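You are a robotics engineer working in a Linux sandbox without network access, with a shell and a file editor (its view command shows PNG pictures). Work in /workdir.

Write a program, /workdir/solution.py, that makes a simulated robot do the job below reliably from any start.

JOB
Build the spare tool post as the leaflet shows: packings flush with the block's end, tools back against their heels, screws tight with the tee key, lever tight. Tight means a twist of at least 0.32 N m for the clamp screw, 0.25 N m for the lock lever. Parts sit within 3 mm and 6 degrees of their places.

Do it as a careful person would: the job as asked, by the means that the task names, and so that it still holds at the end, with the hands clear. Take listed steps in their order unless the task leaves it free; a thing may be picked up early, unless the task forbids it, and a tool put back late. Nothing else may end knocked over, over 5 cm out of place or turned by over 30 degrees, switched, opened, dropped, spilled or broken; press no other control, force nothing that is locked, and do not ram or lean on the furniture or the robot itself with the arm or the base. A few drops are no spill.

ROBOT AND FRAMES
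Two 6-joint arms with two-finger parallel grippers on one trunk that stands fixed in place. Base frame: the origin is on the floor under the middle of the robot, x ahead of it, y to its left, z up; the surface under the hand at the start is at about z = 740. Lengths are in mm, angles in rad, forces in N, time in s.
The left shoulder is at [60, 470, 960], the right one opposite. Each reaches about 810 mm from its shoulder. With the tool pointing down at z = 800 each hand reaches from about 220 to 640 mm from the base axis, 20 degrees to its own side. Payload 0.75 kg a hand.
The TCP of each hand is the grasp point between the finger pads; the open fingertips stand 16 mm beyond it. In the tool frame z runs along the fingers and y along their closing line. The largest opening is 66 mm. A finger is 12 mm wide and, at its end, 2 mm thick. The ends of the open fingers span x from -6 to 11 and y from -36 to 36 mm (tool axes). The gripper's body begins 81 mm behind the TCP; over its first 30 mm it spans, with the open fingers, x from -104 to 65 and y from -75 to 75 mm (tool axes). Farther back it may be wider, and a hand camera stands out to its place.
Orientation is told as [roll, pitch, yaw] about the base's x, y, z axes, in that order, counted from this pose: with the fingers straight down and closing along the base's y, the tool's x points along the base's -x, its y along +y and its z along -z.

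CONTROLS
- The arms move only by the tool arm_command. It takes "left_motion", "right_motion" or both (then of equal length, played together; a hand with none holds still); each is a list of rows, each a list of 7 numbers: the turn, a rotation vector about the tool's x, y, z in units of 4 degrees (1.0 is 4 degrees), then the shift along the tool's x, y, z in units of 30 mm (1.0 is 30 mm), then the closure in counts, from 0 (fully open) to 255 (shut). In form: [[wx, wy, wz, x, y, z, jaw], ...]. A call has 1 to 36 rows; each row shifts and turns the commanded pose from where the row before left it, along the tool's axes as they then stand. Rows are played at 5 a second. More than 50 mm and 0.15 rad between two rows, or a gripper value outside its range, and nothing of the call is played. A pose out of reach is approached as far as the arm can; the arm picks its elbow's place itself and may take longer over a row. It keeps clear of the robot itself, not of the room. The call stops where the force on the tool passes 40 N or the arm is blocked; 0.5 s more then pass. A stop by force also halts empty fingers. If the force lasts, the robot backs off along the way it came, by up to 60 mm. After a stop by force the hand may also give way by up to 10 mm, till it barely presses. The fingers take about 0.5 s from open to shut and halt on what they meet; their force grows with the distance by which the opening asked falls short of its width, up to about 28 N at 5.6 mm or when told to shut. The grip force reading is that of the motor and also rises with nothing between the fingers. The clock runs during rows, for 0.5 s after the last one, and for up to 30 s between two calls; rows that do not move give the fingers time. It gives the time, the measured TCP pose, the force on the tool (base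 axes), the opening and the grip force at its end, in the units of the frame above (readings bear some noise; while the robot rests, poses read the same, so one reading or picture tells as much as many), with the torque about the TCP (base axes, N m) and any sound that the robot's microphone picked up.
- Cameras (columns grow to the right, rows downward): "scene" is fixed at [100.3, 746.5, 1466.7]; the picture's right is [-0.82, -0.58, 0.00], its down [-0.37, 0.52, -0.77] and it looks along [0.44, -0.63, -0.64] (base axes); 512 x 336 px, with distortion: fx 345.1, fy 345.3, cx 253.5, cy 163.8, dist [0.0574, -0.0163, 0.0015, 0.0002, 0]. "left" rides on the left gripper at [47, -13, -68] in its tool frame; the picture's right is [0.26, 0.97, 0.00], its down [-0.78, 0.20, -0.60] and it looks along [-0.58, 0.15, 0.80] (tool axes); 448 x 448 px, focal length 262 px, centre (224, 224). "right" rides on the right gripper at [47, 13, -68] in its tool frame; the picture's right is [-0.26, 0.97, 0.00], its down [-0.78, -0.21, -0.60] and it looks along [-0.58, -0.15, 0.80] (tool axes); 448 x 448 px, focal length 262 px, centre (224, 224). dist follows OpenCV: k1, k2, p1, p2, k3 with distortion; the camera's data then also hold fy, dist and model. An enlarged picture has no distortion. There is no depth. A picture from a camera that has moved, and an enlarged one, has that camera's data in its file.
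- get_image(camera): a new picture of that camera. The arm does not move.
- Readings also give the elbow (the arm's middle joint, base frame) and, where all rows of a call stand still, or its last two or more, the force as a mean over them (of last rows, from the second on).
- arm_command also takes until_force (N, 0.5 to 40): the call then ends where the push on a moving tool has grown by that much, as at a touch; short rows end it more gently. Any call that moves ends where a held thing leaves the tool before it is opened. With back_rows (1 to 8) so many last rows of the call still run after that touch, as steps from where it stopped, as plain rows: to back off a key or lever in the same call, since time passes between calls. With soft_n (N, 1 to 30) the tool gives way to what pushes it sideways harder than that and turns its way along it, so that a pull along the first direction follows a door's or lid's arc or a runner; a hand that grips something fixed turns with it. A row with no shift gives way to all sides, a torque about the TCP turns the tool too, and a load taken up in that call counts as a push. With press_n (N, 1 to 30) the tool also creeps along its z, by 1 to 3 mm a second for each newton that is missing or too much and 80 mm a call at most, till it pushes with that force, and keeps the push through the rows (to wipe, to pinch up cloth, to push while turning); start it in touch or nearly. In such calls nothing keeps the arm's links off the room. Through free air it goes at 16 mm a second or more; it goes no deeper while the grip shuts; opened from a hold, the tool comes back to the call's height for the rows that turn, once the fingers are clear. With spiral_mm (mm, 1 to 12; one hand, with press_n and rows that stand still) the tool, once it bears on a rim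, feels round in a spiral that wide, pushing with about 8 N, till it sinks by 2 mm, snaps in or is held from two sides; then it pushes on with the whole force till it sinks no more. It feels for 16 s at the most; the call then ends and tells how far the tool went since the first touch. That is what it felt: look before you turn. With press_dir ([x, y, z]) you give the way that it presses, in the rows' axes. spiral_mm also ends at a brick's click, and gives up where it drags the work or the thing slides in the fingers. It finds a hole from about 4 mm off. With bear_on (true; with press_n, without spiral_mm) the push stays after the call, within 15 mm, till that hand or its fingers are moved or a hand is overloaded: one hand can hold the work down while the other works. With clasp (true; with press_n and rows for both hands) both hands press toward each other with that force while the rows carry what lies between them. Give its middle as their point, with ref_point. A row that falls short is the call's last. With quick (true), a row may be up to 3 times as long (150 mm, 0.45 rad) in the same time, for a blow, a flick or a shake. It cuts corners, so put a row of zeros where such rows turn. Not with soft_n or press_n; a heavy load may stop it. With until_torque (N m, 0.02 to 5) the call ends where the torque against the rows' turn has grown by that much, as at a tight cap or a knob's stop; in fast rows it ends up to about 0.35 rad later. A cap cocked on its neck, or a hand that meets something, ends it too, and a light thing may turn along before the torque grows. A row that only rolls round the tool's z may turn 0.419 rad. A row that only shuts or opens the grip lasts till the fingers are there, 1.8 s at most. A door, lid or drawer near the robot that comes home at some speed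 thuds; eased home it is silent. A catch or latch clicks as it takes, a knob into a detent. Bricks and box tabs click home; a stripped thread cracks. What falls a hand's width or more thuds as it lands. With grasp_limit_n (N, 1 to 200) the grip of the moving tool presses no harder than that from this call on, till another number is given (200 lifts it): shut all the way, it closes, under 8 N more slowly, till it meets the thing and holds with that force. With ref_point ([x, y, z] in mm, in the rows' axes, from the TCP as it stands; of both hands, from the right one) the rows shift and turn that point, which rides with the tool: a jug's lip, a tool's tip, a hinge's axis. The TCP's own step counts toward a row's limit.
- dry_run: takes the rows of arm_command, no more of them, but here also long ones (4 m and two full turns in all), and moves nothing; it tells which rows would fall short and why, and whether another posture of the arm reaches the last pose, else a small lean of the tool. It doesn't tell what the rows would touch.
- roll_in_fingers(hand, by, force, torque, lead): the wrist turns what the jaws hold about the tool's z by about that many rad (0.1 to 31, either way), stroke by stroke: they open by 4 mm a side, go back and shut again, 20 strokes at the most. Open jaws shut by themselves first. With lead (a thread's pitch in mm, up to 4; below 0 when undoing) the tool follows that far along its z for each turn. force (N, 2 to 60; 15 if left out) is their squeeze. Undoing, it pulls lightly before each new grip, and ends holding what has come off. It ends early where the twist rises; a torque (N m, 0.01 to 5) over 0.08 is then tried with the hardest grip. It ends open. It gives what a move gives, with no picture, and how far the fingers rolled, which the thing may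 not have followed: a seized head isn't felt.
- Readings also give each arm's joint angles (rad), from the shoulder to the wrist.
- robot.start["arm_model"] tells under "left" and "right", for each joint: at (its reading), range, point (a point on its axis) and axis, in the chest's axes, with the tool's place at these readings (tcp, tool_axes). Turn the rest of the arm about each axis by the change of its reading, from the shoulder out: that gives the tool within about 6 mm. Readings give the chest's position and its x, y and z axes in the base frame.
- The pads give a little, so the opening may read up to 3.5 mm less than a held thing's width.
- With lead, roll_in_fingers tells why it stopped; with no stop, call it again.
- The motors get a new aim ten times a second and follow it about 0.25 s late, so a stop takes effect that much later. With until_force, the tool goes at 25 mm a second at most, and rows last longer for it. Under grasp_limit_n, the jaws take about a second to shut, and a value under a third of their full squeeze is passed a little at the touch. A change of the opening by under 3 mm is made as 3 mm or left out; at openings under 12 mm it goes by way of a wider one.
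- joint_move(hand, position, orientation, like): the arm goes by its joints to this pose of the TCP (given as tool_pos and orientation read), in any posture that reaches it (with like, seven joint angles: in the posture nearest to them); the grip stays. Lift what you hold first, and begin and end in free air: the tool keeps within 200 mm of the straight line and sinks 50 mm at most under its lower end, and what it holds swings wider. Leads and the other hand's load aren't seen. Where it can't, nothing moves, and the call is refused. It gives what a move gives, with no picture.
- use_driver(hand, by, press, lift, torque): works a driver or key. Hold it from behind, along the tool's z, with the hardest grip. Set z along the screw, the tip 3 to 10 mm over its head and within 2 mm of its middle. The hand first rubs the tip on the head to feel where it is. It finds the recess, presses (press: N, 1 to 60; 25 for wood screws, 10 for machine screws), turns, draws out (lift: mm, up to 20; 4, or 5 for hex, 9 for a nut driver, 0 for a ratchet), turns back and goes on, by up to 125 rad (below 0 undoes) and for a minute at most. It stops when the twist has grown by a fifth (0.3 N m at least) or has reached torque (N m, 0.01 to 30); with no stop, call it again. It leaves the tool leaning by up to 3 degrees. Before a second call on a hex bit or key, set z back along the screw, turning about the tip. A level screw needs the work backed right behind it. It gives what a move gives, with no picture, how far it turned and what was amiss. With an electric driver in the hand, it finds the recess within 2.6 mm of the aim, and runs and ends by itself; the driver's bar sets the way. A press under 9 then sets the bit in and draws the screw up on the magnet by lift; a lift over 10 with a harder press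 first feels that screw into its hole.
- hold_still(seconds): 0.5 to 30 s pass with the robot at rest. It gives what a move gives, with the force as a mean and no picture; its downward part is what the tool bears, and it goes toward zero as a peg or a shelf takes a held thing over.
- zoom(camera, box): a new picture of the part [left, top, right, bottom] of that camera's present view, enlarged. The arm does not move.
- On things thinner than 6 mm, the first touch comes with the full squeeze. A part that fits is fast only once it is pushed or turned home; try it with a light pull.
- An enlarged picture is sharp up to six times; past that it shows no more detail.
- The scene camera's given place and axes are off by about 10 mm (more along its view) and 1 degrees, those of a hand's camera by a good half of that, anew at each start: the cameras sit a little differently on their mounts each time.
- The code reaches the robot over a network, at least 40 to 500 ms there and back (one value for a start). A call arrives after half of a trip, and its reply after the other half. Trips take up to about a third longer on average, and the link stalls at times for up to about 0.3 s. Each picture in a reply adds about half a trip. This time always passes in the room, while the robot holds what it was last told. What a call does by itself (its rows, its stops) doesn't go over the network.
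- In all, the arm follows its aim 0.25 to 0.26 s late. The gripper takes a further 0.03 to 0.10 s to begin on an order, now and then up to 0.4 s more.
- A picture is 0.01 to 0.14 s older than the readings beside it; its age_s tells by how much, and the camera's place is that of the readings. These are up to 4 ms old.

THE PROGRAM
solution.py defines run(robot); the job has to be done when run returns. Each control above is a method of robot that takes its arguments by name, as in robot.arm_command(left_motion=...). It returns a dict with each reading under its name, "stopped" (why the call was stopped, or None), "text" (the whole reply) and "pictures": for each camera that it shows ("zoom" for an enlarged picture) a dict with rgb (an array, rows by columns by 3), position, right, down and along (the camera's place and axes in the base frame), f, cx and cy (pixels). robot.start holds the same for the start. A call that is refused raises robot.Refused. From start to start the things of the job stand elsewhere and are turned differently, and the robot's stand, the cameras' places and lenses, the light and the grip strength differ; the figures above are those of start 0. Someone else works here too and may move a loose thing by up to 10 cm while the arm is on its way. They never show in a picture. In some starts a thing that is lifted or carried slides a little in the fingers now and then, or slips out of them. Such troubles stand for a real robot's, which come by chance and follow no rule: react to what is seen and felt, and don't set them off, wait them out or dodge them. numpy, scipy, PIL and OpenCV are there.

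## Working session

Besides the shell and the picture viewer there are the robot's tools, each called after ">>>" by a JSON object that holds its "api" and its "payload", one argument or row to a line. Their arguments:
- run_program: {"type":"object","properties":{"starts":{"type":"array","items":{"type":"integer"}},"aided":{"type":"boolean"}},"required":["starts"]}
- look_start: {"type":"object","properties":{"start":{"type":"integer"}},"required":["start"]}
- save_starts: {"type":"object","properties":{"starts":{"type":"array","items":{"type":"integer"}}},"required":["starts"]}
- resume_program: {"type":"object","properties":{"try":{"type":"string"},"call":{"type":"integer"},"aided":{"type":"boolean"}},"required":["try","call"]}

Start 0 reads:
clock: 0.0
left_tool_pos: [299.4, 190.0, 1108.7]
left_orientation: [0.007, 0.005, 0.0]
left_contact_force: [0.2, 0.4, 1.0]
left_ft_torque: [0.01, 0.03, 0.01]
left_opening: 65.9
left_grasp_force: 0.0
left_joint angles: [0.864, 0.051, 0.0, 1.346, 0.0, 1.754, 0.862]
left_elbow: [109.1, 412.9, 1256.9]
right_tool_pos: [342.5, -86.7, 1019.0]
right_orientation: [-0.01, 0.007, 0.002]
right_contact_force: [0.4, 0.3, 0.2]
right_ft_torque: [0.0, 0.0, -0.02]
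right_opening: 65.9
right_grasp_force: 0.0
right_joint angles: [0.935, 0.429, 0.0, 1.107, 0.0, 1.62, 0.934]
right_elbow: [166.1, -326.0, 1208.0]
chest position: [-0.0, -0.1, 960.1]
chest axes: [[1.0, 0.0, 0.0], [0.0, 1.0, 0.0], [0.0, 0.0, 1.0]]
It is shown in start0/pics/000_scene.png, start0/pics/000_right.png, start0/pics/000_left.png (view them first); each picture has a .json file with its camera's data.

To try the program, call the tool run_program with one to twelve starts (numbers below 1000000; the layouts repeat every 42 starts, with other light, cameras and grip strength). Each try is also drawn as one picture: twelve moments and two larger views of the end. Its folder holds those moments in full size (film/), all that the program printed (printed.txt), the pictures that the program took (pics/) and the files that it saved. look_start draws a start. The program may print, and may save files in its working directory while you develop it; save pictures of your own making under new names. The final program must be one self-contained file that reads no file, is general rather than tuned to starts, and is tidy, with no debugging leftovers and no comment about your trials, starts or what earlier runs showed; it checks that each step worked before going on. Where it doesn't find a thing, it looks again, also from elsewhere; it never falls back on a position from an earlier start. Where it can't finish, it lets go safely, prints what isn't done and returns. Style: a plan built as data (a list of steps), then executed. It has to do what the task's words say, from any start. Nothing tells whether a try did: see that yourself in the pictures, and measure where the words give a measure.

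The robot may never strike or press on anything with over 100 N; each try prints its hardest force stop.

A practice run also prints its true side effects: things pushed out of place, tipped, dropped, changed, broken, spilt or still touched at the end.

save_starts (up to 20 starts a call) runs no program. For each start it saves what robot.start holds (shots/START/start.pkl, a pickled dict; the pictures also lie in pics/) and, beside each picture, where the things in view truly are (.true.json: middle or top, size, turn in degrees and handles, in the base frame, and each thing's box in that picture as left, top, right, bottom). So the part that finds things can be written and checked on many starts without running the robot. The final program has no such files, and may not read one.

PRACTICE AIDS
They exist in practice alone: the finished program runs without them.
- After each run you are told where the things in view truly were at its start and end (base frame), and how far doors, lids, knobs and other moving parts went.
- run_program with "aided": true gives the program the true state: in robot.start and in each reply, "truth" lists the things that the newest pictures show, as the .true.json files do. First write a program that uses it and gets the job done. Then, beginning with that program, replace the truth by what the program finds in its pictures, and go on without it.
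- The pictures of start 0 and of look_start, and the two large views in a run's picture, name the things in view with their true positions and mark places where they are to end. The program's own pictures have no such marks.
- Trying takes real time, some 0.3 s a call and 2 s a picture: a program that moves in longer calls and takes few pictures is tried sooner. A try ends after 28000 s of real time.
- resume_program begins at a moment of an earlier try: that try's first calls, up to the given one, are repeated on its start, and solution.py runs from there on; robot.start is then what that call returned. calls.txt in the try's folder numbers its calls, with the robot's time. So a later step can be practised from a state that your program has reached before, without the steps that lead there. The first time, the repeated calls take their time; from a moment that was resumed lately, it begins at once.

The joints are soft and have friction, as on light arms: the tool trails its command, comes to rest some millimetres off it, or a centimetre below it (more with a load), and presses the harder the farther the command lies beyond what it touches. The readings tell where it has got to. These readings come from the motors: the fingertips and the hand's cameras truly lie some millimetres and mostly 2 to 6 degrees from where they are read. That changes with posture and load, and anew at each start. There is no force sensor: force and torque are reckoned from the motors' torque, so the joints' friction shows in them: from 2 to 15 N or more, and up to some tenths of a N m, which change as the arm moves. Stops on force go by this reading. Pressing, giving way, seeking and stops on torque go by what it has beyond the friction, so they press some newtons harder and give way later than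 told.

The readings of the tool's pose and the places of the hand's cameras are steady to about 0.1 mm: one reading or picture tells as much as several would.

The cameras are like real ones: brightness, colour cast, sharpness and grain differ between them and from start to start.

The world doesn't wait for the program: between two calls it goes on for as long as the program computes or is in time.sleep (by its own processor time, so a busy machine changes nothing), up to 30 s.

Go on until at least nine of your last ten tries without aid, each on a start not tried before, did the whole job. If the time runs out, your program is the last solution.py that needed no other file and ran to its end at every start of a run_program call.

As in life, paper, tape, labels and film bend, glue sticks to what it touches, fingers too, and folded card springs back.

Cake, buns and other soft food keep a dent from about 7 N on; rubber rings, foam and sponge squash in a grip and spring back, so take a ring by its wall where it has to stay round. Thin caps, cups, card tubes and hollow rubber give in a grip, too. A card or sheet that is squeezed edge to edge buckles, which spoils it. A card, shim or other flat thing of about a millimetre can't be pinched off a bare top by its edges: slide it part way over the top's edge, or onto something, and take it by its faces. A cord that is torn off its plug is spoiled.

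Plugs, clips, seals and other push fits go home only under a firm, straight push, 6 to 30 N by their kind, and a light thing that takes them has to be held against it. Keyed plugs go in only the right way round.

```bash
cd /workdir; ls -laR . | head -50; cat start0/pics/*.json; nproc; free -g; python3 -V; pip list 2>/dev/null
```

```text
.:
total 16
drwxr-xr-x  4 agent agent 4096 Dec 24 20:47 .
drwxr-xr-x 22 root  root  4096 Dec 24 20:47 ..
drwxr-xr-x  2 agent agent 4096 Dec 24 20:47 pics
drwxr-xr-x  3 agent agent 4096 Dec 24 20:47 start0

./pics:
total 8
drwxr-xr-x 2 agent agent 4096 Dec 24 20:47 .
drwxr-xr-x 4 agent agent 4096 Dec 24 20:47 ..

./start0:
total 12
drwxr-xr-x 3 agent agent 4096 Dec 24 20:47 .
drwxr-xr-x 4 agent agent 4096 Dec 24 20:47 ..
drwxr-xr-x 2 agent agent 4096 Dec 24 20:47 pics

./start0/pics:
total 792
drwxr-xr-x 2 agent agent   4096 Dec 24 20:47 .
drwxr-xr-x 3 agent agent   4096 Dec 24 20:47 ..
-rw-r--r-- 1 agent agent    196 Jan  1  1970 000_left.json
-rw-r--r-- 1 agent agent 305653 Jan  1  1970 000_left.png
-rw-r--r-- 1 agent agent    197 Jan  1  1970 000_right.json
-rw-r--r-- 1 agent agent 251481 Jan  1  1970 000_right.png
-rw-r--r-- 1 agent agent    274 Jan  1  1970 000_scene.json
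-rw-r--r-- 1 agent agent 225935 Jan  1  1970 000_scene.png
{"position": [252.6, 176.1, 1177.4], "right": [-0.2554, 0.9668, 0.0081], "down": [0.7789, 0.2008, 0.5941], "along": [0.5727, 0.1581, -0.8043], "f": 262.3, "cx": 224.0, "cy": 224.0, "age_s": 0.042}{"position": [295.9, -72.9, 1087.1], "right": [0.2554, 0.9668, -0.013], "down": [0.7801, -0.1981, 0.5934], "along": [0.5711, -0.1617, -0.8048], "f": 262.3, "cx": 224.0, "cy": 224.0, "age_s": 0.033}{"position": [100.3, 746.5, 1466.7], "right": [-0.8167, -0.577, 0.0], "down": [-0.3691, 0.5224, -0.7687], "along": [0.4435, -0.6278, -0.6397], "f": 345.1, "cx": 253.5, "cy": 163.8, "fy": 345.3, "dist": [0.0574, -0.0163, 0.0015, 0.0002, 0], "model": "radial", "age_s": 0.059}2
               total        used        free      shared  buff/cache   available
Mem:               3           0           3           0           0           3
Swap:              0           0           0
Python 3.13.15
```

View /workdir/start0/pics/000_scene.png

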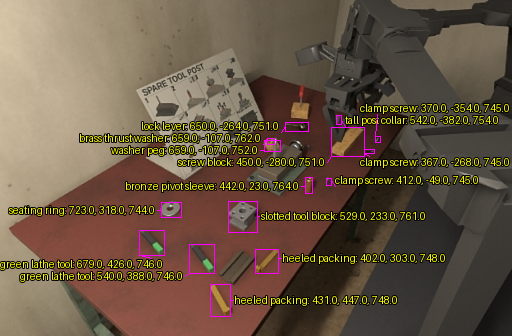

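View /workdir/start0/pics/000_right.png

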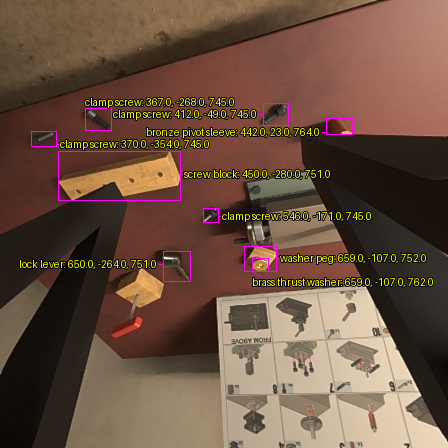

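View /workdir/start0/pics/000_left.png

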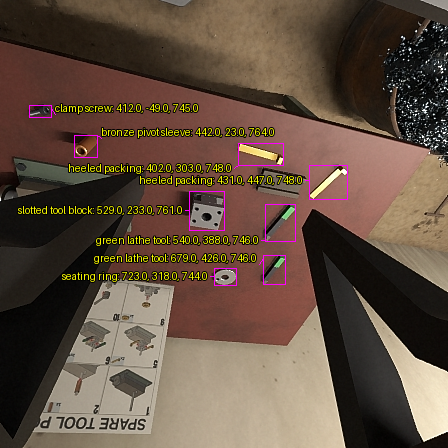

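>>> {"api": "save_starts", "payload": {
  "starts": [0,1,2,3,4,5,6,7,8,9,10,11,12,13,14,15,16,17,18,19]
}}

```text
shots/0: start.pkl, pics/000_scene.true.json, pics/000_right.true.json, pics/000_left.true.json
shots/1: start.pkl, pics/000_scene.true.json, pics/000_right.true.json, pics/000_left.true.json
shots/2: start.pkl, pics/000_scene.true.json, pics/000_right.true.json, pics/000_left.true.json
shots/3: start.pkl, pics/000_scene.true.json, pics/000_right.true.json, pics/000_left.true.json
shots/4: start.pkl, pics/000_scene.true.json, pics/000_right.true.json, pics/000_left.true.json
shots/5: start.pkl, pics/000_scene.true.json, pics/000_right.true.json, pics/000_left.true.json
shots/6: start.pkl, pics/000_scene.true.json, pics/000_right.true.json, pics/000_left.true.json
shots/7: start.pkl, pics/000_scene.true.json, pics/000_right.true.json, pics/000_left.true.json
shots/8: start.pkl, pics/000_scene.true.json, pics/000_right.true.json, pics/000_left.true.json
shots/9: start.pkl, pics/000_scene.true.json, pics/000_right.true.json, pics/000_left.true.json
shots/10: start.pkl, pics/000_scene.true.json, pics/000_right.true.json, pics/000_left.true.json
shots/11: start.pkl, pics/000_scene.true.json, pics/000_right.true.json, pics/000_left.true.json
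shots/12: start.pkl, pics/000_scene.true.json, pics/000_right.true.json, pics/000_left.true.json
shots/13: start.pkl, pics/000_scene.true.json, pics/000_right.true.json, pics/000_left.true.json
shots/14: start.pkl, pics/000_scene.true.json, pics/000_right.true.json, pics/000_left.true.json
shots/15: start.pkl, pics/000_scene.true.json, pics/000_right.true.json, pics/000_left.true.json
shots/16: start.pkl, pics/000_scene.true.json, pics/000_right.true.json, pics/000_left.true.json
shots/17: start.pkl, pics/000_scene.true.json, pics/000_right.true.json, pics/000_left.true.json
shots/18: start.pkl, pics/000_scene.true.json, pics/000_right.true.json, pics/000_left.true.json
shots/19: start.pkl, pics/000_scene.true.json, pics/000_right.true.json, pics/000_left.true.json
```

```bash
cd /workdir; cat > solution.py <<'EOF'
import numpy as np
from PIL import Image
def run(robot):
    print({k:(v if k!='pictures' else None) for k,v in robot.start.items()})
    r=robot.zoom(camera='scene', box=[130,45,270,185])
    print(r['text'])
    print({k:(v.shape if k=='rgb' else v) for k,v in r['pictures']['zoom'].items()})
    robot.zoom(camera='right', box=[210,280,448,448])
    robot.zoom(camera='right', box=[210,290,320,400])
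    robot.zoom(camera='right', box=[300,280,410,390])
    robot.zoom(camera='scene', box=[230,80,390,240])
    robot.zoom(camera='scene', box=[130,170,290,330])
    robot.zoom(camera='left', box=[180,130,360,310])
EOF
python3 -c "import numpy,scipy,cv2,PIL;print(numpy.__version__,scipy.__version__,cv2.__version__,PIL.__version__)"; python3 -c "import matplotlib" ; python3 -c "import torch"; python3 -c "import sklearn"; python3 -c "import numba"; which gcc g++ cc
```

```text
2.3.5 1.16.1 4.12.0 12.3.0Traceback (most recent call last):
  File "<string>", line 1, in <module>
    import matplotlib
ModuleNotFoundError: No module named 'matplotlib'
Traceback (most recent call last):
  File "<string>", line 1, in <module>
    import torch
ModuleNotFoundError: No module named 'torch'
Traceback (most recent call last):
  File "<string>", line 1, in <module>
    import sklearn
ModuleNotFoundError: No module named 'sklearn'
Traceback (most recent call last):
  File "<string>", line 1, in <module>
    import numba
ModuleNotFoundError: No module named 'numba'
which: no gcc in (/usr/local/sbin:/usr/local/bin:/usr/sbin:/usr/bin:/sbin:/bin)
which: no g++ in (/usr/local/sbin:/usr/local/bin:/usr/sbin:/usr/bin:/sbin:/bin)
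which: no cc in (/usr/local/sbin:/usr/local/bin:/usr/sbin:/usr/bin:/sbin:/bin)
```

>>> {"api": "run_program", "payload": {
  "starts": [0],
  "aided": true
}}

```text
start 0: the program ran to its end; ended at 4 s after 7 calls; force stops 0; side effects: none; picture: runs/002_start0/film.png
truly, at the start (base frame, mm): bronze pivot sleeve middle [442.0, 23.0, 764.0], turned 88.0 degrees; seating ring middle [723.0, 318.0, 744.0], turned 32.0 degrees; slotted tool block middle [529.0, 233.0, 761.0], turned 90.0 degrees; heeled packing middle [431.0, 447.0, 748.0], turned -113.0 degrees; green lathe tool middle [679.0, 426.0, 746.0], turned -100.0 degrees; heeled packing middle [402.0, 303.0, 748.0], turned 177.0 degrees; green lathe tool middle [540.0, 388.0, 746.0], turned -107.0 degrees; tall post collar middle [542.0, -382.0, 754.0], turned 34.0 degrees; brass thrust washer middle [659.0, -107.0, 762.0], turned -126.0 degrees; clamp screw middle [412.0, -49.0, 745.0], turned -64.0 degrees; clamp screw middle [546.0, -171.0, 745.0], turned -115.0 degrees; clamp screw middle [367.0, -268.0, 745.0], turned 87.0 degrees; clamp screw middle [370.0, -354.0, 745.0], turned 96.0 degrees; lock lever middle [650.0, -264.0, 751.0], turned -16.0 degrees; screw block middle [450.0, -280.0, 751.0], turned -90.0 degrees; washer peg middle [659.0, -107.0, 752.0], turned -126.0 degrees
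truly, at the end (base frame, mm): bronze pivot sleeve middle [442.0, 23.0, 764.0], turned 88.0 degrees; seating ring middle [723.0, 318.0, 744.0], turned 32.0 degrees; slotted tool block middle [529.0, 233.0, 761.0], turned 90.0 degrees; heeled packing middle [431.0, 447.0, 748.0], turned -113.0 degrees; green lathe tool middle [679.0, 426.0, 746.0], turned -100.0 degrees; heeled packing middle [402.0, 303.0, 748.0], turned 177.0 degrees; green lathe tool middle [540.0, 388.0, 746.0], turned -107.0 degrees; tall post collar middle [542.0, -382.0, 754.0], turned 34.0 degrees; brass thrust washer middle [659.0, -107.0, 762.0], turned -126.0 degrees; clamp screw middle [412.0, -49.0, 745.0], turned -64.0 degrees; clamp screw middle [546.0, -171.0, 745.0], turned -115.0 degrees; clamp screw middle [367.0, -268.0, 745.0], turned 87.0 degrees; clamp screw middle [370.0, -354.0, 745.0], turned 96.0 degrees; lock lever middle [650.0, -264.0, 751.0], turned -16.0 degrees; screw block middle [450.0, -280.0, 751.0], turned -90.0 degrees; washer peg middle [659.0, -107.0, 752.0], turned -126.0 degrees
367.0, -268.0, 745.0], 'size': [13.0, 13.0, 30.0], 'yaw': 87.0, 'tilt': 81, 'foot_top_z': [735.0, 755.0]}, {'name': 'clamp screw', 'centre': [370.0, -354.0, 745.0], 'size': [13.0, 13.0, 30.0], 'yaw': 96.0, 'tilt': 81, 'foot_top_z': [737.0, 754.0]}, {'name': 'lock lever', 'centre': [650.0, -264.0, 751.0], 'size': [30.0, 83.0, 44.0], 'yaw': -16.0, 'tilt': 90, 'foot_top_z': [730.0, 772.0]}, {'name': 'screw block', 'centre': [450.0, -280.0, 751.0], 'size': [170.0, 44.0, 22.0], 'yaw': -90.0, 'tilt': 0, 'foot_top_z': [740.0, 762.0]}, {'name': 'washer peg', 'centre': [659.0, -107.0, 752.0], 'size': [44.0, 44.0, 24.0], 'yaw': -126.0, 'tilt': 0, 'foot_top_z': [740.0, 764.0]}], 'pictures': None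, 'arm_model': {'left': {'at': [0.86376, 0.05096, 0.0, 1.34652, -0.00035, 1.75423, 0.86307], 'range': [[-3.05433, 3.05433], [-1.81514, 1.22173], [0.0, 0.0], [0.03491, 3.10669], [-3.05433, 3.05433], [-1.8326, 2.19911], [-3.05433, 3.05433]], 'point': [[60.0, 470.0, -48.0], [60.0, 470.0, 0.0], [60.0, 470.0, 0.0], [108.5, 413.2, 296.6], [236.5, 263.4, 331.1], [300.5, 188.5, 348.4], [299.8, 189.3, 243.6]], 'axis': [[0.0, 0.0, -1.0], [0.7603, 0.6495, 0.0], [0.0, 0.0, 0.0], [0.7603, 0.6495, 0.0], [-0.6398, 0.7489, -0.1726], [0.7603, 0.6496, 0.0004], [0.0062, -0.0078, 1.0]], 'slides': [False, False, False, False, False, False, False], 'tcp': [299.3, 190.1, 148.6], 'tool_axes': [[-1.0, -0.0001, 0.0054], [0.0, 1.0, 0.0078], [-0.0054, 0.0078, -1.0]]}, 'right': {'at': [0.9355, 0.42883, 0.0, 1.10619, 0.00035, 1.62001, 0.93375], 'range': [[-3.05433, 3.05433], [-1.81514, 1.22173], [0.0, 0.0], [0.03491, 3.10669], [-3.05433, 3.05433], [-1.8326, 2.19911], [-3.05433, 3.05433]], 'point': [[60.0, -470.0, -48.1], [60.0, -470.0, 0.0], [60.0, -470.0, 0.0], [166.2, -326.0, 248.1], [284.8, -165.1, 255.2], [344.1, -84.7, 258.8], [343.2, -85.8, 154.1]], 'axis': [[0.0, 0.0, 1.0], [-0.8049, 0.5935, 0.0], [0.0, 0.0, 0.0], [-0.8049, 0.5935, 0.0], [0.5931, 0.8043, 0.0358], [-0.8049, 0.5935, 0.0004], [-0.0084, -0.0106, -0.9999]], 'slides': [False, False, False, False, False, False, False], 'tcp': [342.5, -86.8, 59.1], 'tool_axes': [[-1.0, -0.0009, 0.0076], [-0.001, 0.9999, -0.0106], [-0.0076, -0.0106, -0.9999]]}}}
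2.39 times; it has an f, cx and cy of its own
{'position': array([ 100.3,  746.5, 1466.7]), 'right': array([-0.8167, -0.577 ,  0.    ]), 'down': array([-0.3691,  0.5224, -0.7687]), 'along': array([ 0.4435, -0.6278, -0.6397]), 'f': 824.6, 'cx': 382.6, 'cy': 282.1, 'age_s': 0.06, 'rgb': (333, 512, 3)}
```

```bash
cd /workdir; ls -R runs/002_start0; head -c 5000 runs/002_start0/printed.txt; echo; cat runs/002_start0/calls.txt; cat shots/0/pics/000_scene.true.json
```

```text
runs/002_start0:
calls.txt
film
film.png
pics
printed.txt
solution.py

runs/002_start0/film:
00_0s.png
01_0s.png
02_0s.png
03_0s.png
04_0s.png
05_0s.png
06_4s.png
07_4s.png
08_4s.png
09_4s.png
10_4s.png
11_4s.png

runs/002_start0/pics:
000_left.json
000_left.png
000_right.json
000_right.png
000_scene.json
000_scene.png
001_zoom.json
001_zoom.png
002_zoom.json
002_zoom.png
003_zoom.json
003_zoom.png
004_zoom.json
004_zoom.png
005_zoom.json
005_zoom.png
006_zoom.json
006_zoom.png
007_zoom.json
007_zoom.png
{'stopped': None, 'text': 'clock: 0.0\nleft_tool_pos: [299.4, 190.0, 1108.7]\nleft_orientation: [0.007, 0.005, 0.0]\nleft_contact_force: [0.2, 0.4, 1.0]\nleft_ft_torque: [0.01, 0.03, 0.01]\nleft_opening: 65.9\nleft_grasp_force: 0.0\nleft_joint angles: [0.864, 0.051, 0.0, 1.346, 0.0, 1.754, 0.862]\nleft_elbow: [109.1, 412.9, 1256.9]\nright_tool_pos: [342.5, -86.7, 1019.0]\nright_orientation: [-0.01, 0.007, 0.002]\nright_contact_force: [0.4, 0.3, 0.2]\nright_ft_torque: [0.0, 0.0, -0.02]\nright_opening: 65.9\nright_grasp_force: 0.0\nright_joint angles: [0.935, 0.429, 0.0, 1.107, 0.0, 1.62, 0.934]\nright_elbow: [166.1, -326.0, 1208.0]\nchest position: [-0.0, -0.1, 960.1]\nchest axes: [[1.0, 0.0, 0.0], [0.0, 1.0, 0.0], [0.0, 0.0, 1.0]]', 'clock': 0.0, 'left_tool_pos': [299.4, 190.0, 1108.7], 'left_orientation':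 [0.007, 0.005, 0.0], 'left_contact_force': [0.2, 0.4, 1.0], 'left_ft_torque': [0.01, 0.03, 0.01], 'left_opening': 65.9, 'left_grasp_force': 0.0, 'left_joint angles': [0.864, 0.051, 0.0, 1.346, 0.0, 1.754, 0.862], 'left_elbow': [109.1, 412.9, 1256.9], 'right_tool_pos': [342.5, -86.7, 1019.0], 'right_orientation': [-0.01, 0.007, 0.002], 'right_contact_force': [0.4, 0.3, 0.2], 'right_ft_torque': [0.0, 0.0, -0.02], 'right_opening': 65.9, 'right_grasp_force': 0.0, 'right_joint angles': [0.935, 0.429, 0.0, 1.107, 0.0, 1.62, 0.934], 'right_elbow': [166.1, -326.0, 1208.0], 'chest position': [-0.0, -0.1, 960.1], 'chest axes': [[1.0, 0.0, 0.0], [0.0, 1.0, 0.0], [0.0, 0.0, 1.0]], 'truth': [{'name': 'bronze pivot sleeve', 'centre': [442.0, 23.0, 764.0], 'size': [18.0, 18.0, 48.0], 'yaw': 88.0, 'tilt': 0, 'foot_top_z': [740.0, 788.0]}, {'name': 'seating ring', 'centre': [723.0, 318.0, 744.0], 'size': [54.0, 54.0, 8.0], 'yaw': 32.0, 'tilt': 0, 'foot_top_z': [740.0, 748.0]}, {'name': 'slotted tool block', 'centre': [529.0, 233.0, 761.0], 'size': [56.0, 52.0, 42.0], 'yaw': 90.0, 'tilt': 0, 'foot_top_z': [740.0, 782.0]}, {'name': 'heeled packing', 'centre': [431.0, 447.0, 748.0], 'size': [12.0, 78.0, 17.0], 'yaw': -113.0, 'tilt': 0, 'foot_top_z': [740.0, 757.0]}, {'name': 'green lathe tool', 'centre': [679.0, 426.0, 746.0], 'size': [12.0, 96.0, 12.0], 'yaw': -100.0, 'tilt': 0, 'foot_top_z': [740.0, 752.0]}, {'name': 'heeled packing', 'centre': [402.0, 303.0, 748.0], 'size': [12.0, 78.0, 17.0], 'yaw': 177.0, 'tilt': 0, 'foot_top_z': [740.0, 757.0]}, {'name': 'green lathe tool', 'centre': [540.0, 388.0, 746.0], 'size': [12.0, 96.0, 12.0], 'yaw': -107.0, 'tilt': 0, 'foot_top_z': [740.0, 752.0]}, {'name': 'tall post collar', 'centre': [542.0, -382.0, 754.0], 'size': [24.0, 24.0, 28.0], 'yaw':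 34.0, 'tilt': 0, 'foot_top_z': [740.0, 768.0]}, {'name': 'brass thrust washer', 'centre': [659.0, -107.0, 762.0], 'size': [28.0, 28.0, 5.0], 'yaw': -126.0, 'tilt': 0, 'foot_top_z': [760.0, 765.0]}, {'name': 'clamp screw', 'centre': [412.0, -49.0, 745.0], 'size': [13.0, 13.0, 30.0], 'yaw': -64.0, 'tilt': 81, 'foot_top_z': [737.0, 754.0]}, {'name': 'clamp screw', 'centre': [546.0, -171.0, 745.0], 'size': [13.0, 13.0, 30.0], 'yaw': -115.0, 'tilt': 81, 'foot_top_z': [735.0, 755.0]}, {'name': 'clamp screw', 'centre': [367.0, -268.0, 745.0], 'size': [13.0, 13.0, 30.0], 'yaw': 87.0, 'tilt': 81, 'foot_top_z': [735.0, 755.0]}, {'name': 'clamp screw', 'centre': [370.0, -354.0, 745.0], 'size': [13.0, 13.0, 30.0], 'yaw': 96.0, 'tilt': 81, 'foot_top_z': [737.0, 754.0]}, {'name': 'lock lever', 'centre': [650.0, -264.0, 751.0], 'size': [30.0, 83.0, 44.0], 'yaw': -16.0, 'tilt': 90, 'foot_top_z': [730.0, 772.0]}, {'name': 'screw block', 'centre': [450.0, -280.0, 751.0], 'size': [170.0, 44.0, 22.0], 'yaw': -90.0, 'tilt': 0, 'foot_top_z': [740.0, 762.0]}, {'name': 'washer peg', 'centre': [659.0, -107.0, 752.0], 'size': [44.0, 44.0, 24.0], 'yaw': -126.0, 'tilt': 0, 'foot_top_z': [740.0, 764.0]}], 'pictures': None, 'arm_model': {'left': {'at': [0.86376, 0.05096, 0.0, 1.34652, -0.00035, 1.75423, 0.86307], 'range': [[-3.05433, 3.05433], [-1.81514, 1.22173], [0.0, 0.0], [0.03491, 3.10669], [-3.05433, 3.05433], [-1.8326, 2.19911], [-3.05433, 3.05433]], 'point': [[60.0, 470.0, -48.0], [60.0, 470.0, 0.0], [60.0, 470.0, 0.0], [108.5, 413.2, 296.6], [236.5, 263.4, 331.1], [300.5, 188.5, 348.4], [299.8, 189.3, 243.6]], 'axis': [[0.0, 0.0, -1.0], [0.7603, 0.6495, 0.0], [0.0, 0.0, 0.0], [0.7603, 0.6495, 0.0], [-0.6398, 0.7489, -0.1726], [0.7603, 0.6496, 0.0004], [0.0062, -0.0078, 1.0]], 'slides': [False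, False, False, False, False, False, False], 'tcp': [299.3, 190.1, 148.6], 'tool_axes': [[-1.0, -0.0001, 0.0054], [0.0, 1.0, 0.0078], [-0.0054, 0.0078, -1.0]]}, 'right': {'at': [0.9355, 0.42883, 0.0, 1.10619, 0.00035, 1.62001, 0.93375], 'range': [[-3.05433, 3.05433], [-1.81514, 1.22173], [0.0, 0.0], [0.03491, 3.10669], [-3.05433, 3.05433], [-1.8326, 2.19911], [-3.05433, 3.05433]], 'point': [[60.0, -470.0, -48.1], [60.0, -470.0, 0.0], [60.0, -470.0, 0.0], [166.2, -326.0, 248.1], [284.8, -165.1, 255.2], [344.1, -84.7, 258.8], [343.2, -85.8, 154.1]], 'axis': [[0.0, 0.0, 1.0
1 0.2 s zoom
2 0.8 s zoom
3 1.2 s zoom
4 1.7 s zoom
5 2.1 s zoom
6 2.6 s zoom
7 3.2 s zoom
{"time_s": 0.0, "things": [{"name": "bronze pivot sleeve", "centre": [442.0, 23.0, 764.0], "size": [18.0, 18.0, 48.0], "yaw": 88.0, "tilt": 0, "foot_top_z": [740.0, 788.0], "box": [305, 177, 312, 193]}, {"name": "seating ring", "centre": [723.0, 318.0, 744.0], "size": [54.0, 54.0, 8.0], "yaw": 32.0, "tilt": 0, "foot_top_z": [740.0, 748.0], "box": [161, 202, 181, 217]}, {"name": "slotted tool block", "centre": [529.0, 233.0, 761.0], "size": [56.0, 52.0, 42.0], "yaw": 90.0, "tilt": 0, "foot_top_z": [740.0, 782.0], "box": [228, 201, 257, 232]}, {"name": "heeled packing", "centre": [431.0, 447.0, 748.0], "size": [12.0, 78.0, 17.0], "yaw": -113.0, "tilt": 0, "foot_top_z": [740.0, 757.0], "box": [210, 284, 230, 316]}, {"name": "green lathe tool", "centre": [679.0, 426.0, 746.0], "size": [12.0, 96.0, 12.0], "yaw": -100.0, "tilt": 0, "foot_top_z": [740.0, 752.0], "box": [139, 230, 164, 255]}, {"name": "heeled packing", "centre": [402.0, 303.0, 748.0], "size": [12.0, 78.0, 17.0], "yaw": 177.0, "tilt": 0, "foot_top_z": [740.0, 757.0], "box": [255, 249, 278, 273]}, {"name": "green lathe tool", "centre": [540.0, 388.0, 746.0],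 "size": [12.0, 96.0, 12.0], "yaw": -107.0, "tilt": 0, "foot_top_z": [740.0, 752.0], "box": [189, 244, 214, 273]}, {"name": "tall post collar", "centre": [542.0, -382.0, 754.0], "size": [24.0, 24.0, 28.0], "yaw": 34.0, "tilt": 0, "foot_top_z": [740.0, 768.0], "box": [336, 115, 341, 124]}, {"name": "brass thrust washer", "centre": [659.0, -107.0, 762.0], "size": [28.0, 28.0, 5.0], "yaw": -126.0, "tilt": 0, "foot_top_z": [760.0, 765.0], "box": [267, 138, 274, 144]}, {"name": "clamp screw", "centre": [412.0, -49.0, 745.0], "size": [13.0, 13.0, 30.0], "yaw": -64.0, "tilt": 81, "foot_top_z": [737.0, 754.0], "box": [326, 178, 331, 185]}, {"name": "clamp screw", "centre": [546.0, -171.0, 745.0], "size": [13.0, 13.0, 30.0], "yaw": -115.0, "tilt": 81, "foot_top_z": [735.0, 755.0]}, {"name": "clamp screw", "centre": [367.0, -268.0, 745.0], "size": [13.0, 13.0, 30.0], "yaw": 87.0, "tilt": 81, "foot_top_z": [735.0, 755.0], "box": [364, 149, 374, 153]}, {"name": "clamp screw", "centre": [370.0, -354.0, 745.0], "size": [13.0, 13.0, 30.0], "yaw": 96.0, "tilt": 81, "foot_top_z": [737.0, 754.0], "box": [375, 136, 380, 142]}, {"name": "lock lever", "centre": [650.0, -264.0, 751.0], "size": [30.0, 83.0, 44.0], "yaw": -16.0, "tilt": 90, "foot_top_z": [730.0, 772.0], "box": [285, 122, 308, 131]}, {"name": "screw block", "centre": [450.0, -280.0, 751.0], "size": [170.0, 44.0, 22.0], "yaw": -90.0, "tilt": 0, "foot_top_z": [740.0, 762.0], "box": [331, 127, 364, 156]}, {"name": "washer peg", "centre": [659.0, -107.0, 752.0], "size": [44.0, 44.0, 24.0], "yaw": -126.0, "tilt": 0, "foot_top_z": [740.0, 764.0], "box": [264, 140, 280, 151]}]}
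```

View /workdir/runs/002_start0/film.png

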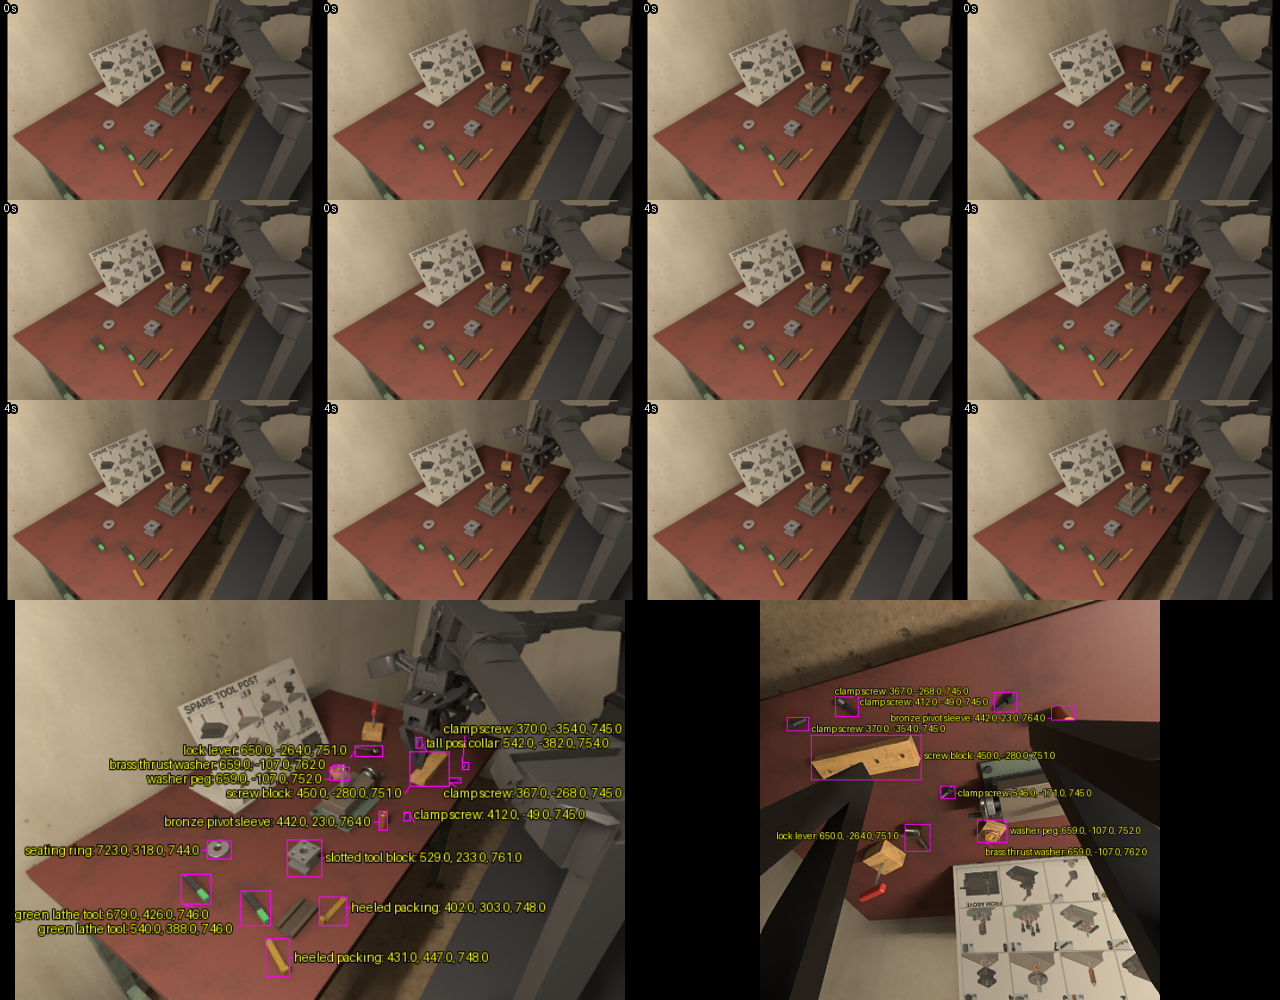

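View /workdir/runs/002_start0/pics/001_zoom.png

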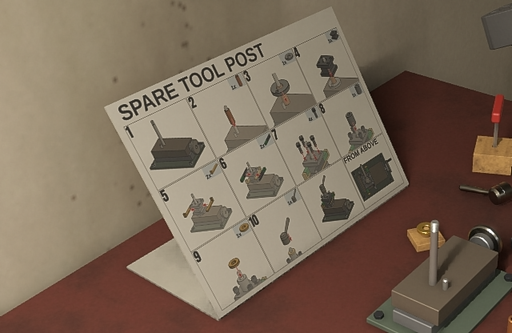

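View /workdir/runs/002_start0/pics/002_zoom.png

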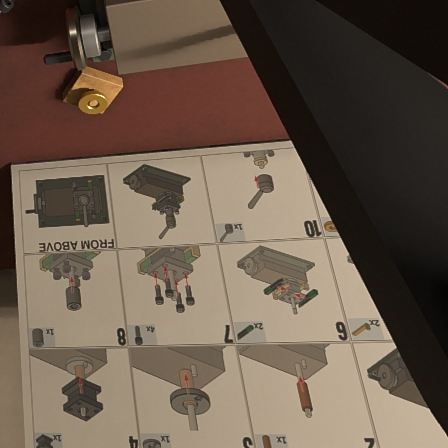

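View /workdir/runs/002_start0/pics/005_zoom.png

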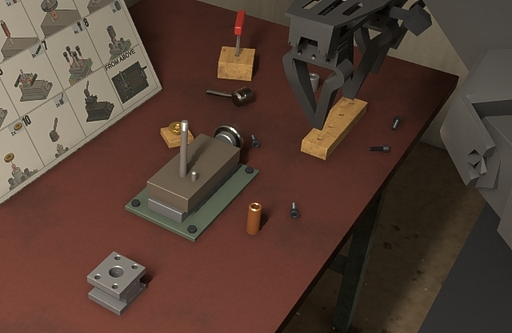

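View /workdir/runs/002_start0/pics/007_zoom.png

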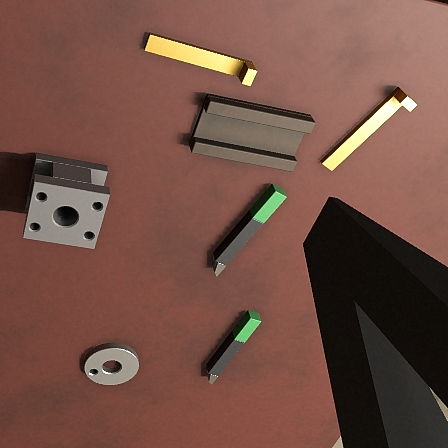

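```bash
cd /workdir; mkdir -p tmp; cat > tmp/mont.py <<'EOF'
import sys,pickle,numpy as np
from PIL import Image,ImageDraw
def mont(ims,cols,out,labels=None,scale=1):
    ims=[Image.fromarray(i) if isinstance(i,np.ndarray) else (Image.open(i).convert('RGB') if isinstance(i,str) else i) for i in ims]
    if scale!=1: ims=[i.resize((int(i.width*scale),int(i.height*scale)),Image.LANCZOS) for i in ims]
    w=max(i.width for i in ims);h=max(i.height for i in ims)
    rows=(len(ims)+cols-1)//cols
    M=Image.new('RGB',(w*cols,h*rows))
    d=ImageDraw.Draw(M)
    for k,i in enumerate(ims):
        M.paste(i,((k%cols)*w,(k//cols)*h))
        if labels: d.text(((k%cols)*w+3,(k//cols)*h+3),str(labels[k]),fill=(255,255,0))
    M.save(out)
if __name__=='__main__':
    out=sys.argv[1];cols=int(sys.argv[2]);scale=float(sys.argv[3])
    mont(sys.argv[4:],cols,out,[s.split('/')[-1] for s in sys.argv[4:]],scale)
EOF
python3 - <<'EOF'
import sys;sys.path.insert(0,'tmp')
from mont import *
ims=[pickle.load(open(f'shots/{s}/start.pkl','rb'))['pictures']['scene']['rgb'] for s in range(20)]
mont(ims[:9],3,'tmp/m1.png',list(range(9)))
mont(ims[9:18],3,'tmp/m2.png',list(range(9,18)))
for s in range(20):
    d=pickle.load(open(f'shots/{s}/start.pkl','rb'))
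    print(s,d['left_tool_pos'],d['right_tool_pos'],d['chest position'],d['pictures']['scene']['position'],d['pictures']['scene']['f'],d['pictures']['left']['f'],d['pictures']['right']['f'])
EOF
```

```text
0 [299.4, 190.0, 1108.7] [342.5, -86.7, 1019.0] [-0.0, -0.1, 960.1] [ 100.3  746.5 1466.7] 345.1 262.3 262.3
1 [340.0, 101.4, 1019.5] [307.6, -175.6, 1101.6] [-0.1, -0.2, 960.1] [ 175.1 -791.5 1475.8] 339.6 262.3 262.3
2 [370.7, 370.0, 1116.7] [287.5, -37.1, 1046.2] [0.0, 0.0, 960.0] [ 359.1  902.2 1439.1] 319.8 262.3 262.3
3 [385.3, 378.0, 1092.7] [289.0, -23.2, 1070.5] [0.0, 0.1, 960.2] [  70.8  897.4 1419.5] 398.5 262.3 262.3
4 [375.0, 290.7, 1100.2] [347.7, -64.2, 1018.1] [-0.0, -0.1, 960.0] [ 214.8 -958.3 1623.7] 453.6 262.3 262.3
5 [314.3, 164.3, 1111.4] [336.1, -110.2, 1018.8] [0.2, -0.2, 960.0] [ 258.  -797.3 1941.5] 453.6 262.3 262.3
6 [355.5, 220.2, 1062.6] [268.0, -109.9, 1063.9] [-0.1, 0.0, 959.9] [ 115.2 -652.3 1593.4] 338.9 262.3 262.3
7 [284.4, 59.4, 1091.0] [373.8, -187.9, 1019.9] [-0.1, -0.1, 959.8] [ 113.2  974.3 1653. ] 453.6 262.3 262.3
8 [268.8, 230.7, 1146.7] [289.8, -3.2, 1017.5] [-0.0, 0.1, 959.8] [ 158.2  870.6 1482.4] 362.4 262.3 262.3
9 [270.3, 105.4, 1059.3] [311.1, -169.9, 1083.1] [0.0, -0.0, 959.8] [  55.3 -794.3 1514.9] 342.5 262.3 262.3
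10 [313.1, 165.3, 1059.4] [333.7, -118.0, 1019.1] [-0.0, -0.2, 960.0] [  30.7 -364.9 1692.1] 439.5 262.3 262.3
11 [343.0, 240.9, 1071.2] [332.6, -121.1, 1018.9] [0.1, 0.0, 960.2] [ -21.9  912.3 1867.7] 453.6 262.3 262.3
12 [319.7, 153.2, 1065.9] [333.2, -118.4, 1019.1] [0.0, 0.1, 959.9] [ 323.5 -772.  1445.7] 320.2 262.3 262.3
13 [294.0, 198.4, 1127.3] [347.1, -69.5, 1018.2] [-0.0, -0.1, 960.1] [  -35.8 -1119.   2131.1] 453.6 262.3 262.3
14 [356.6, 299.9, 1092.9] [351.6, -43.1, 1018.1] [-0.0, 0.1, 960.0] [-267.7 -764.7 2282.4] 453.6 262.3 262.3
15 [315.6, 275.2, 1124.6] [353.8, -12.2, 1017.3] [0.0, -0.1, 959.9] [ -262.5 -1057.9  2126.3] 453.6 262.3 262.3
16 [339.3, 287.3, 1105.6] [342.0, -90.8, 1017.9] [-0.0, 0.2, 959.9] [  86.7 -731.2 1960. ] 453.5 262.3 262.3
17 [360.5, 212.5, 1054.8] [282.7, -63.0, 1055.6] [0.1, 0.1, 960.0] [ 233.  -690.7 1498. ] 333.1 262.3 262.3
18 [327.4, 136.7, 1043.7] [309.3, -172.4, 1070.8] [0.0, -0.0, 960.1] [ 166.7 -672.  1541.4] 379.1 262.3 262.3
19 [285.2, 53.8, 1069.1] [367.5, -199.0, 1019.8] [0.1, -0.0, 960.1] [ 189.2 1057.5 1609.3] 453.6 262.3 262.3
```

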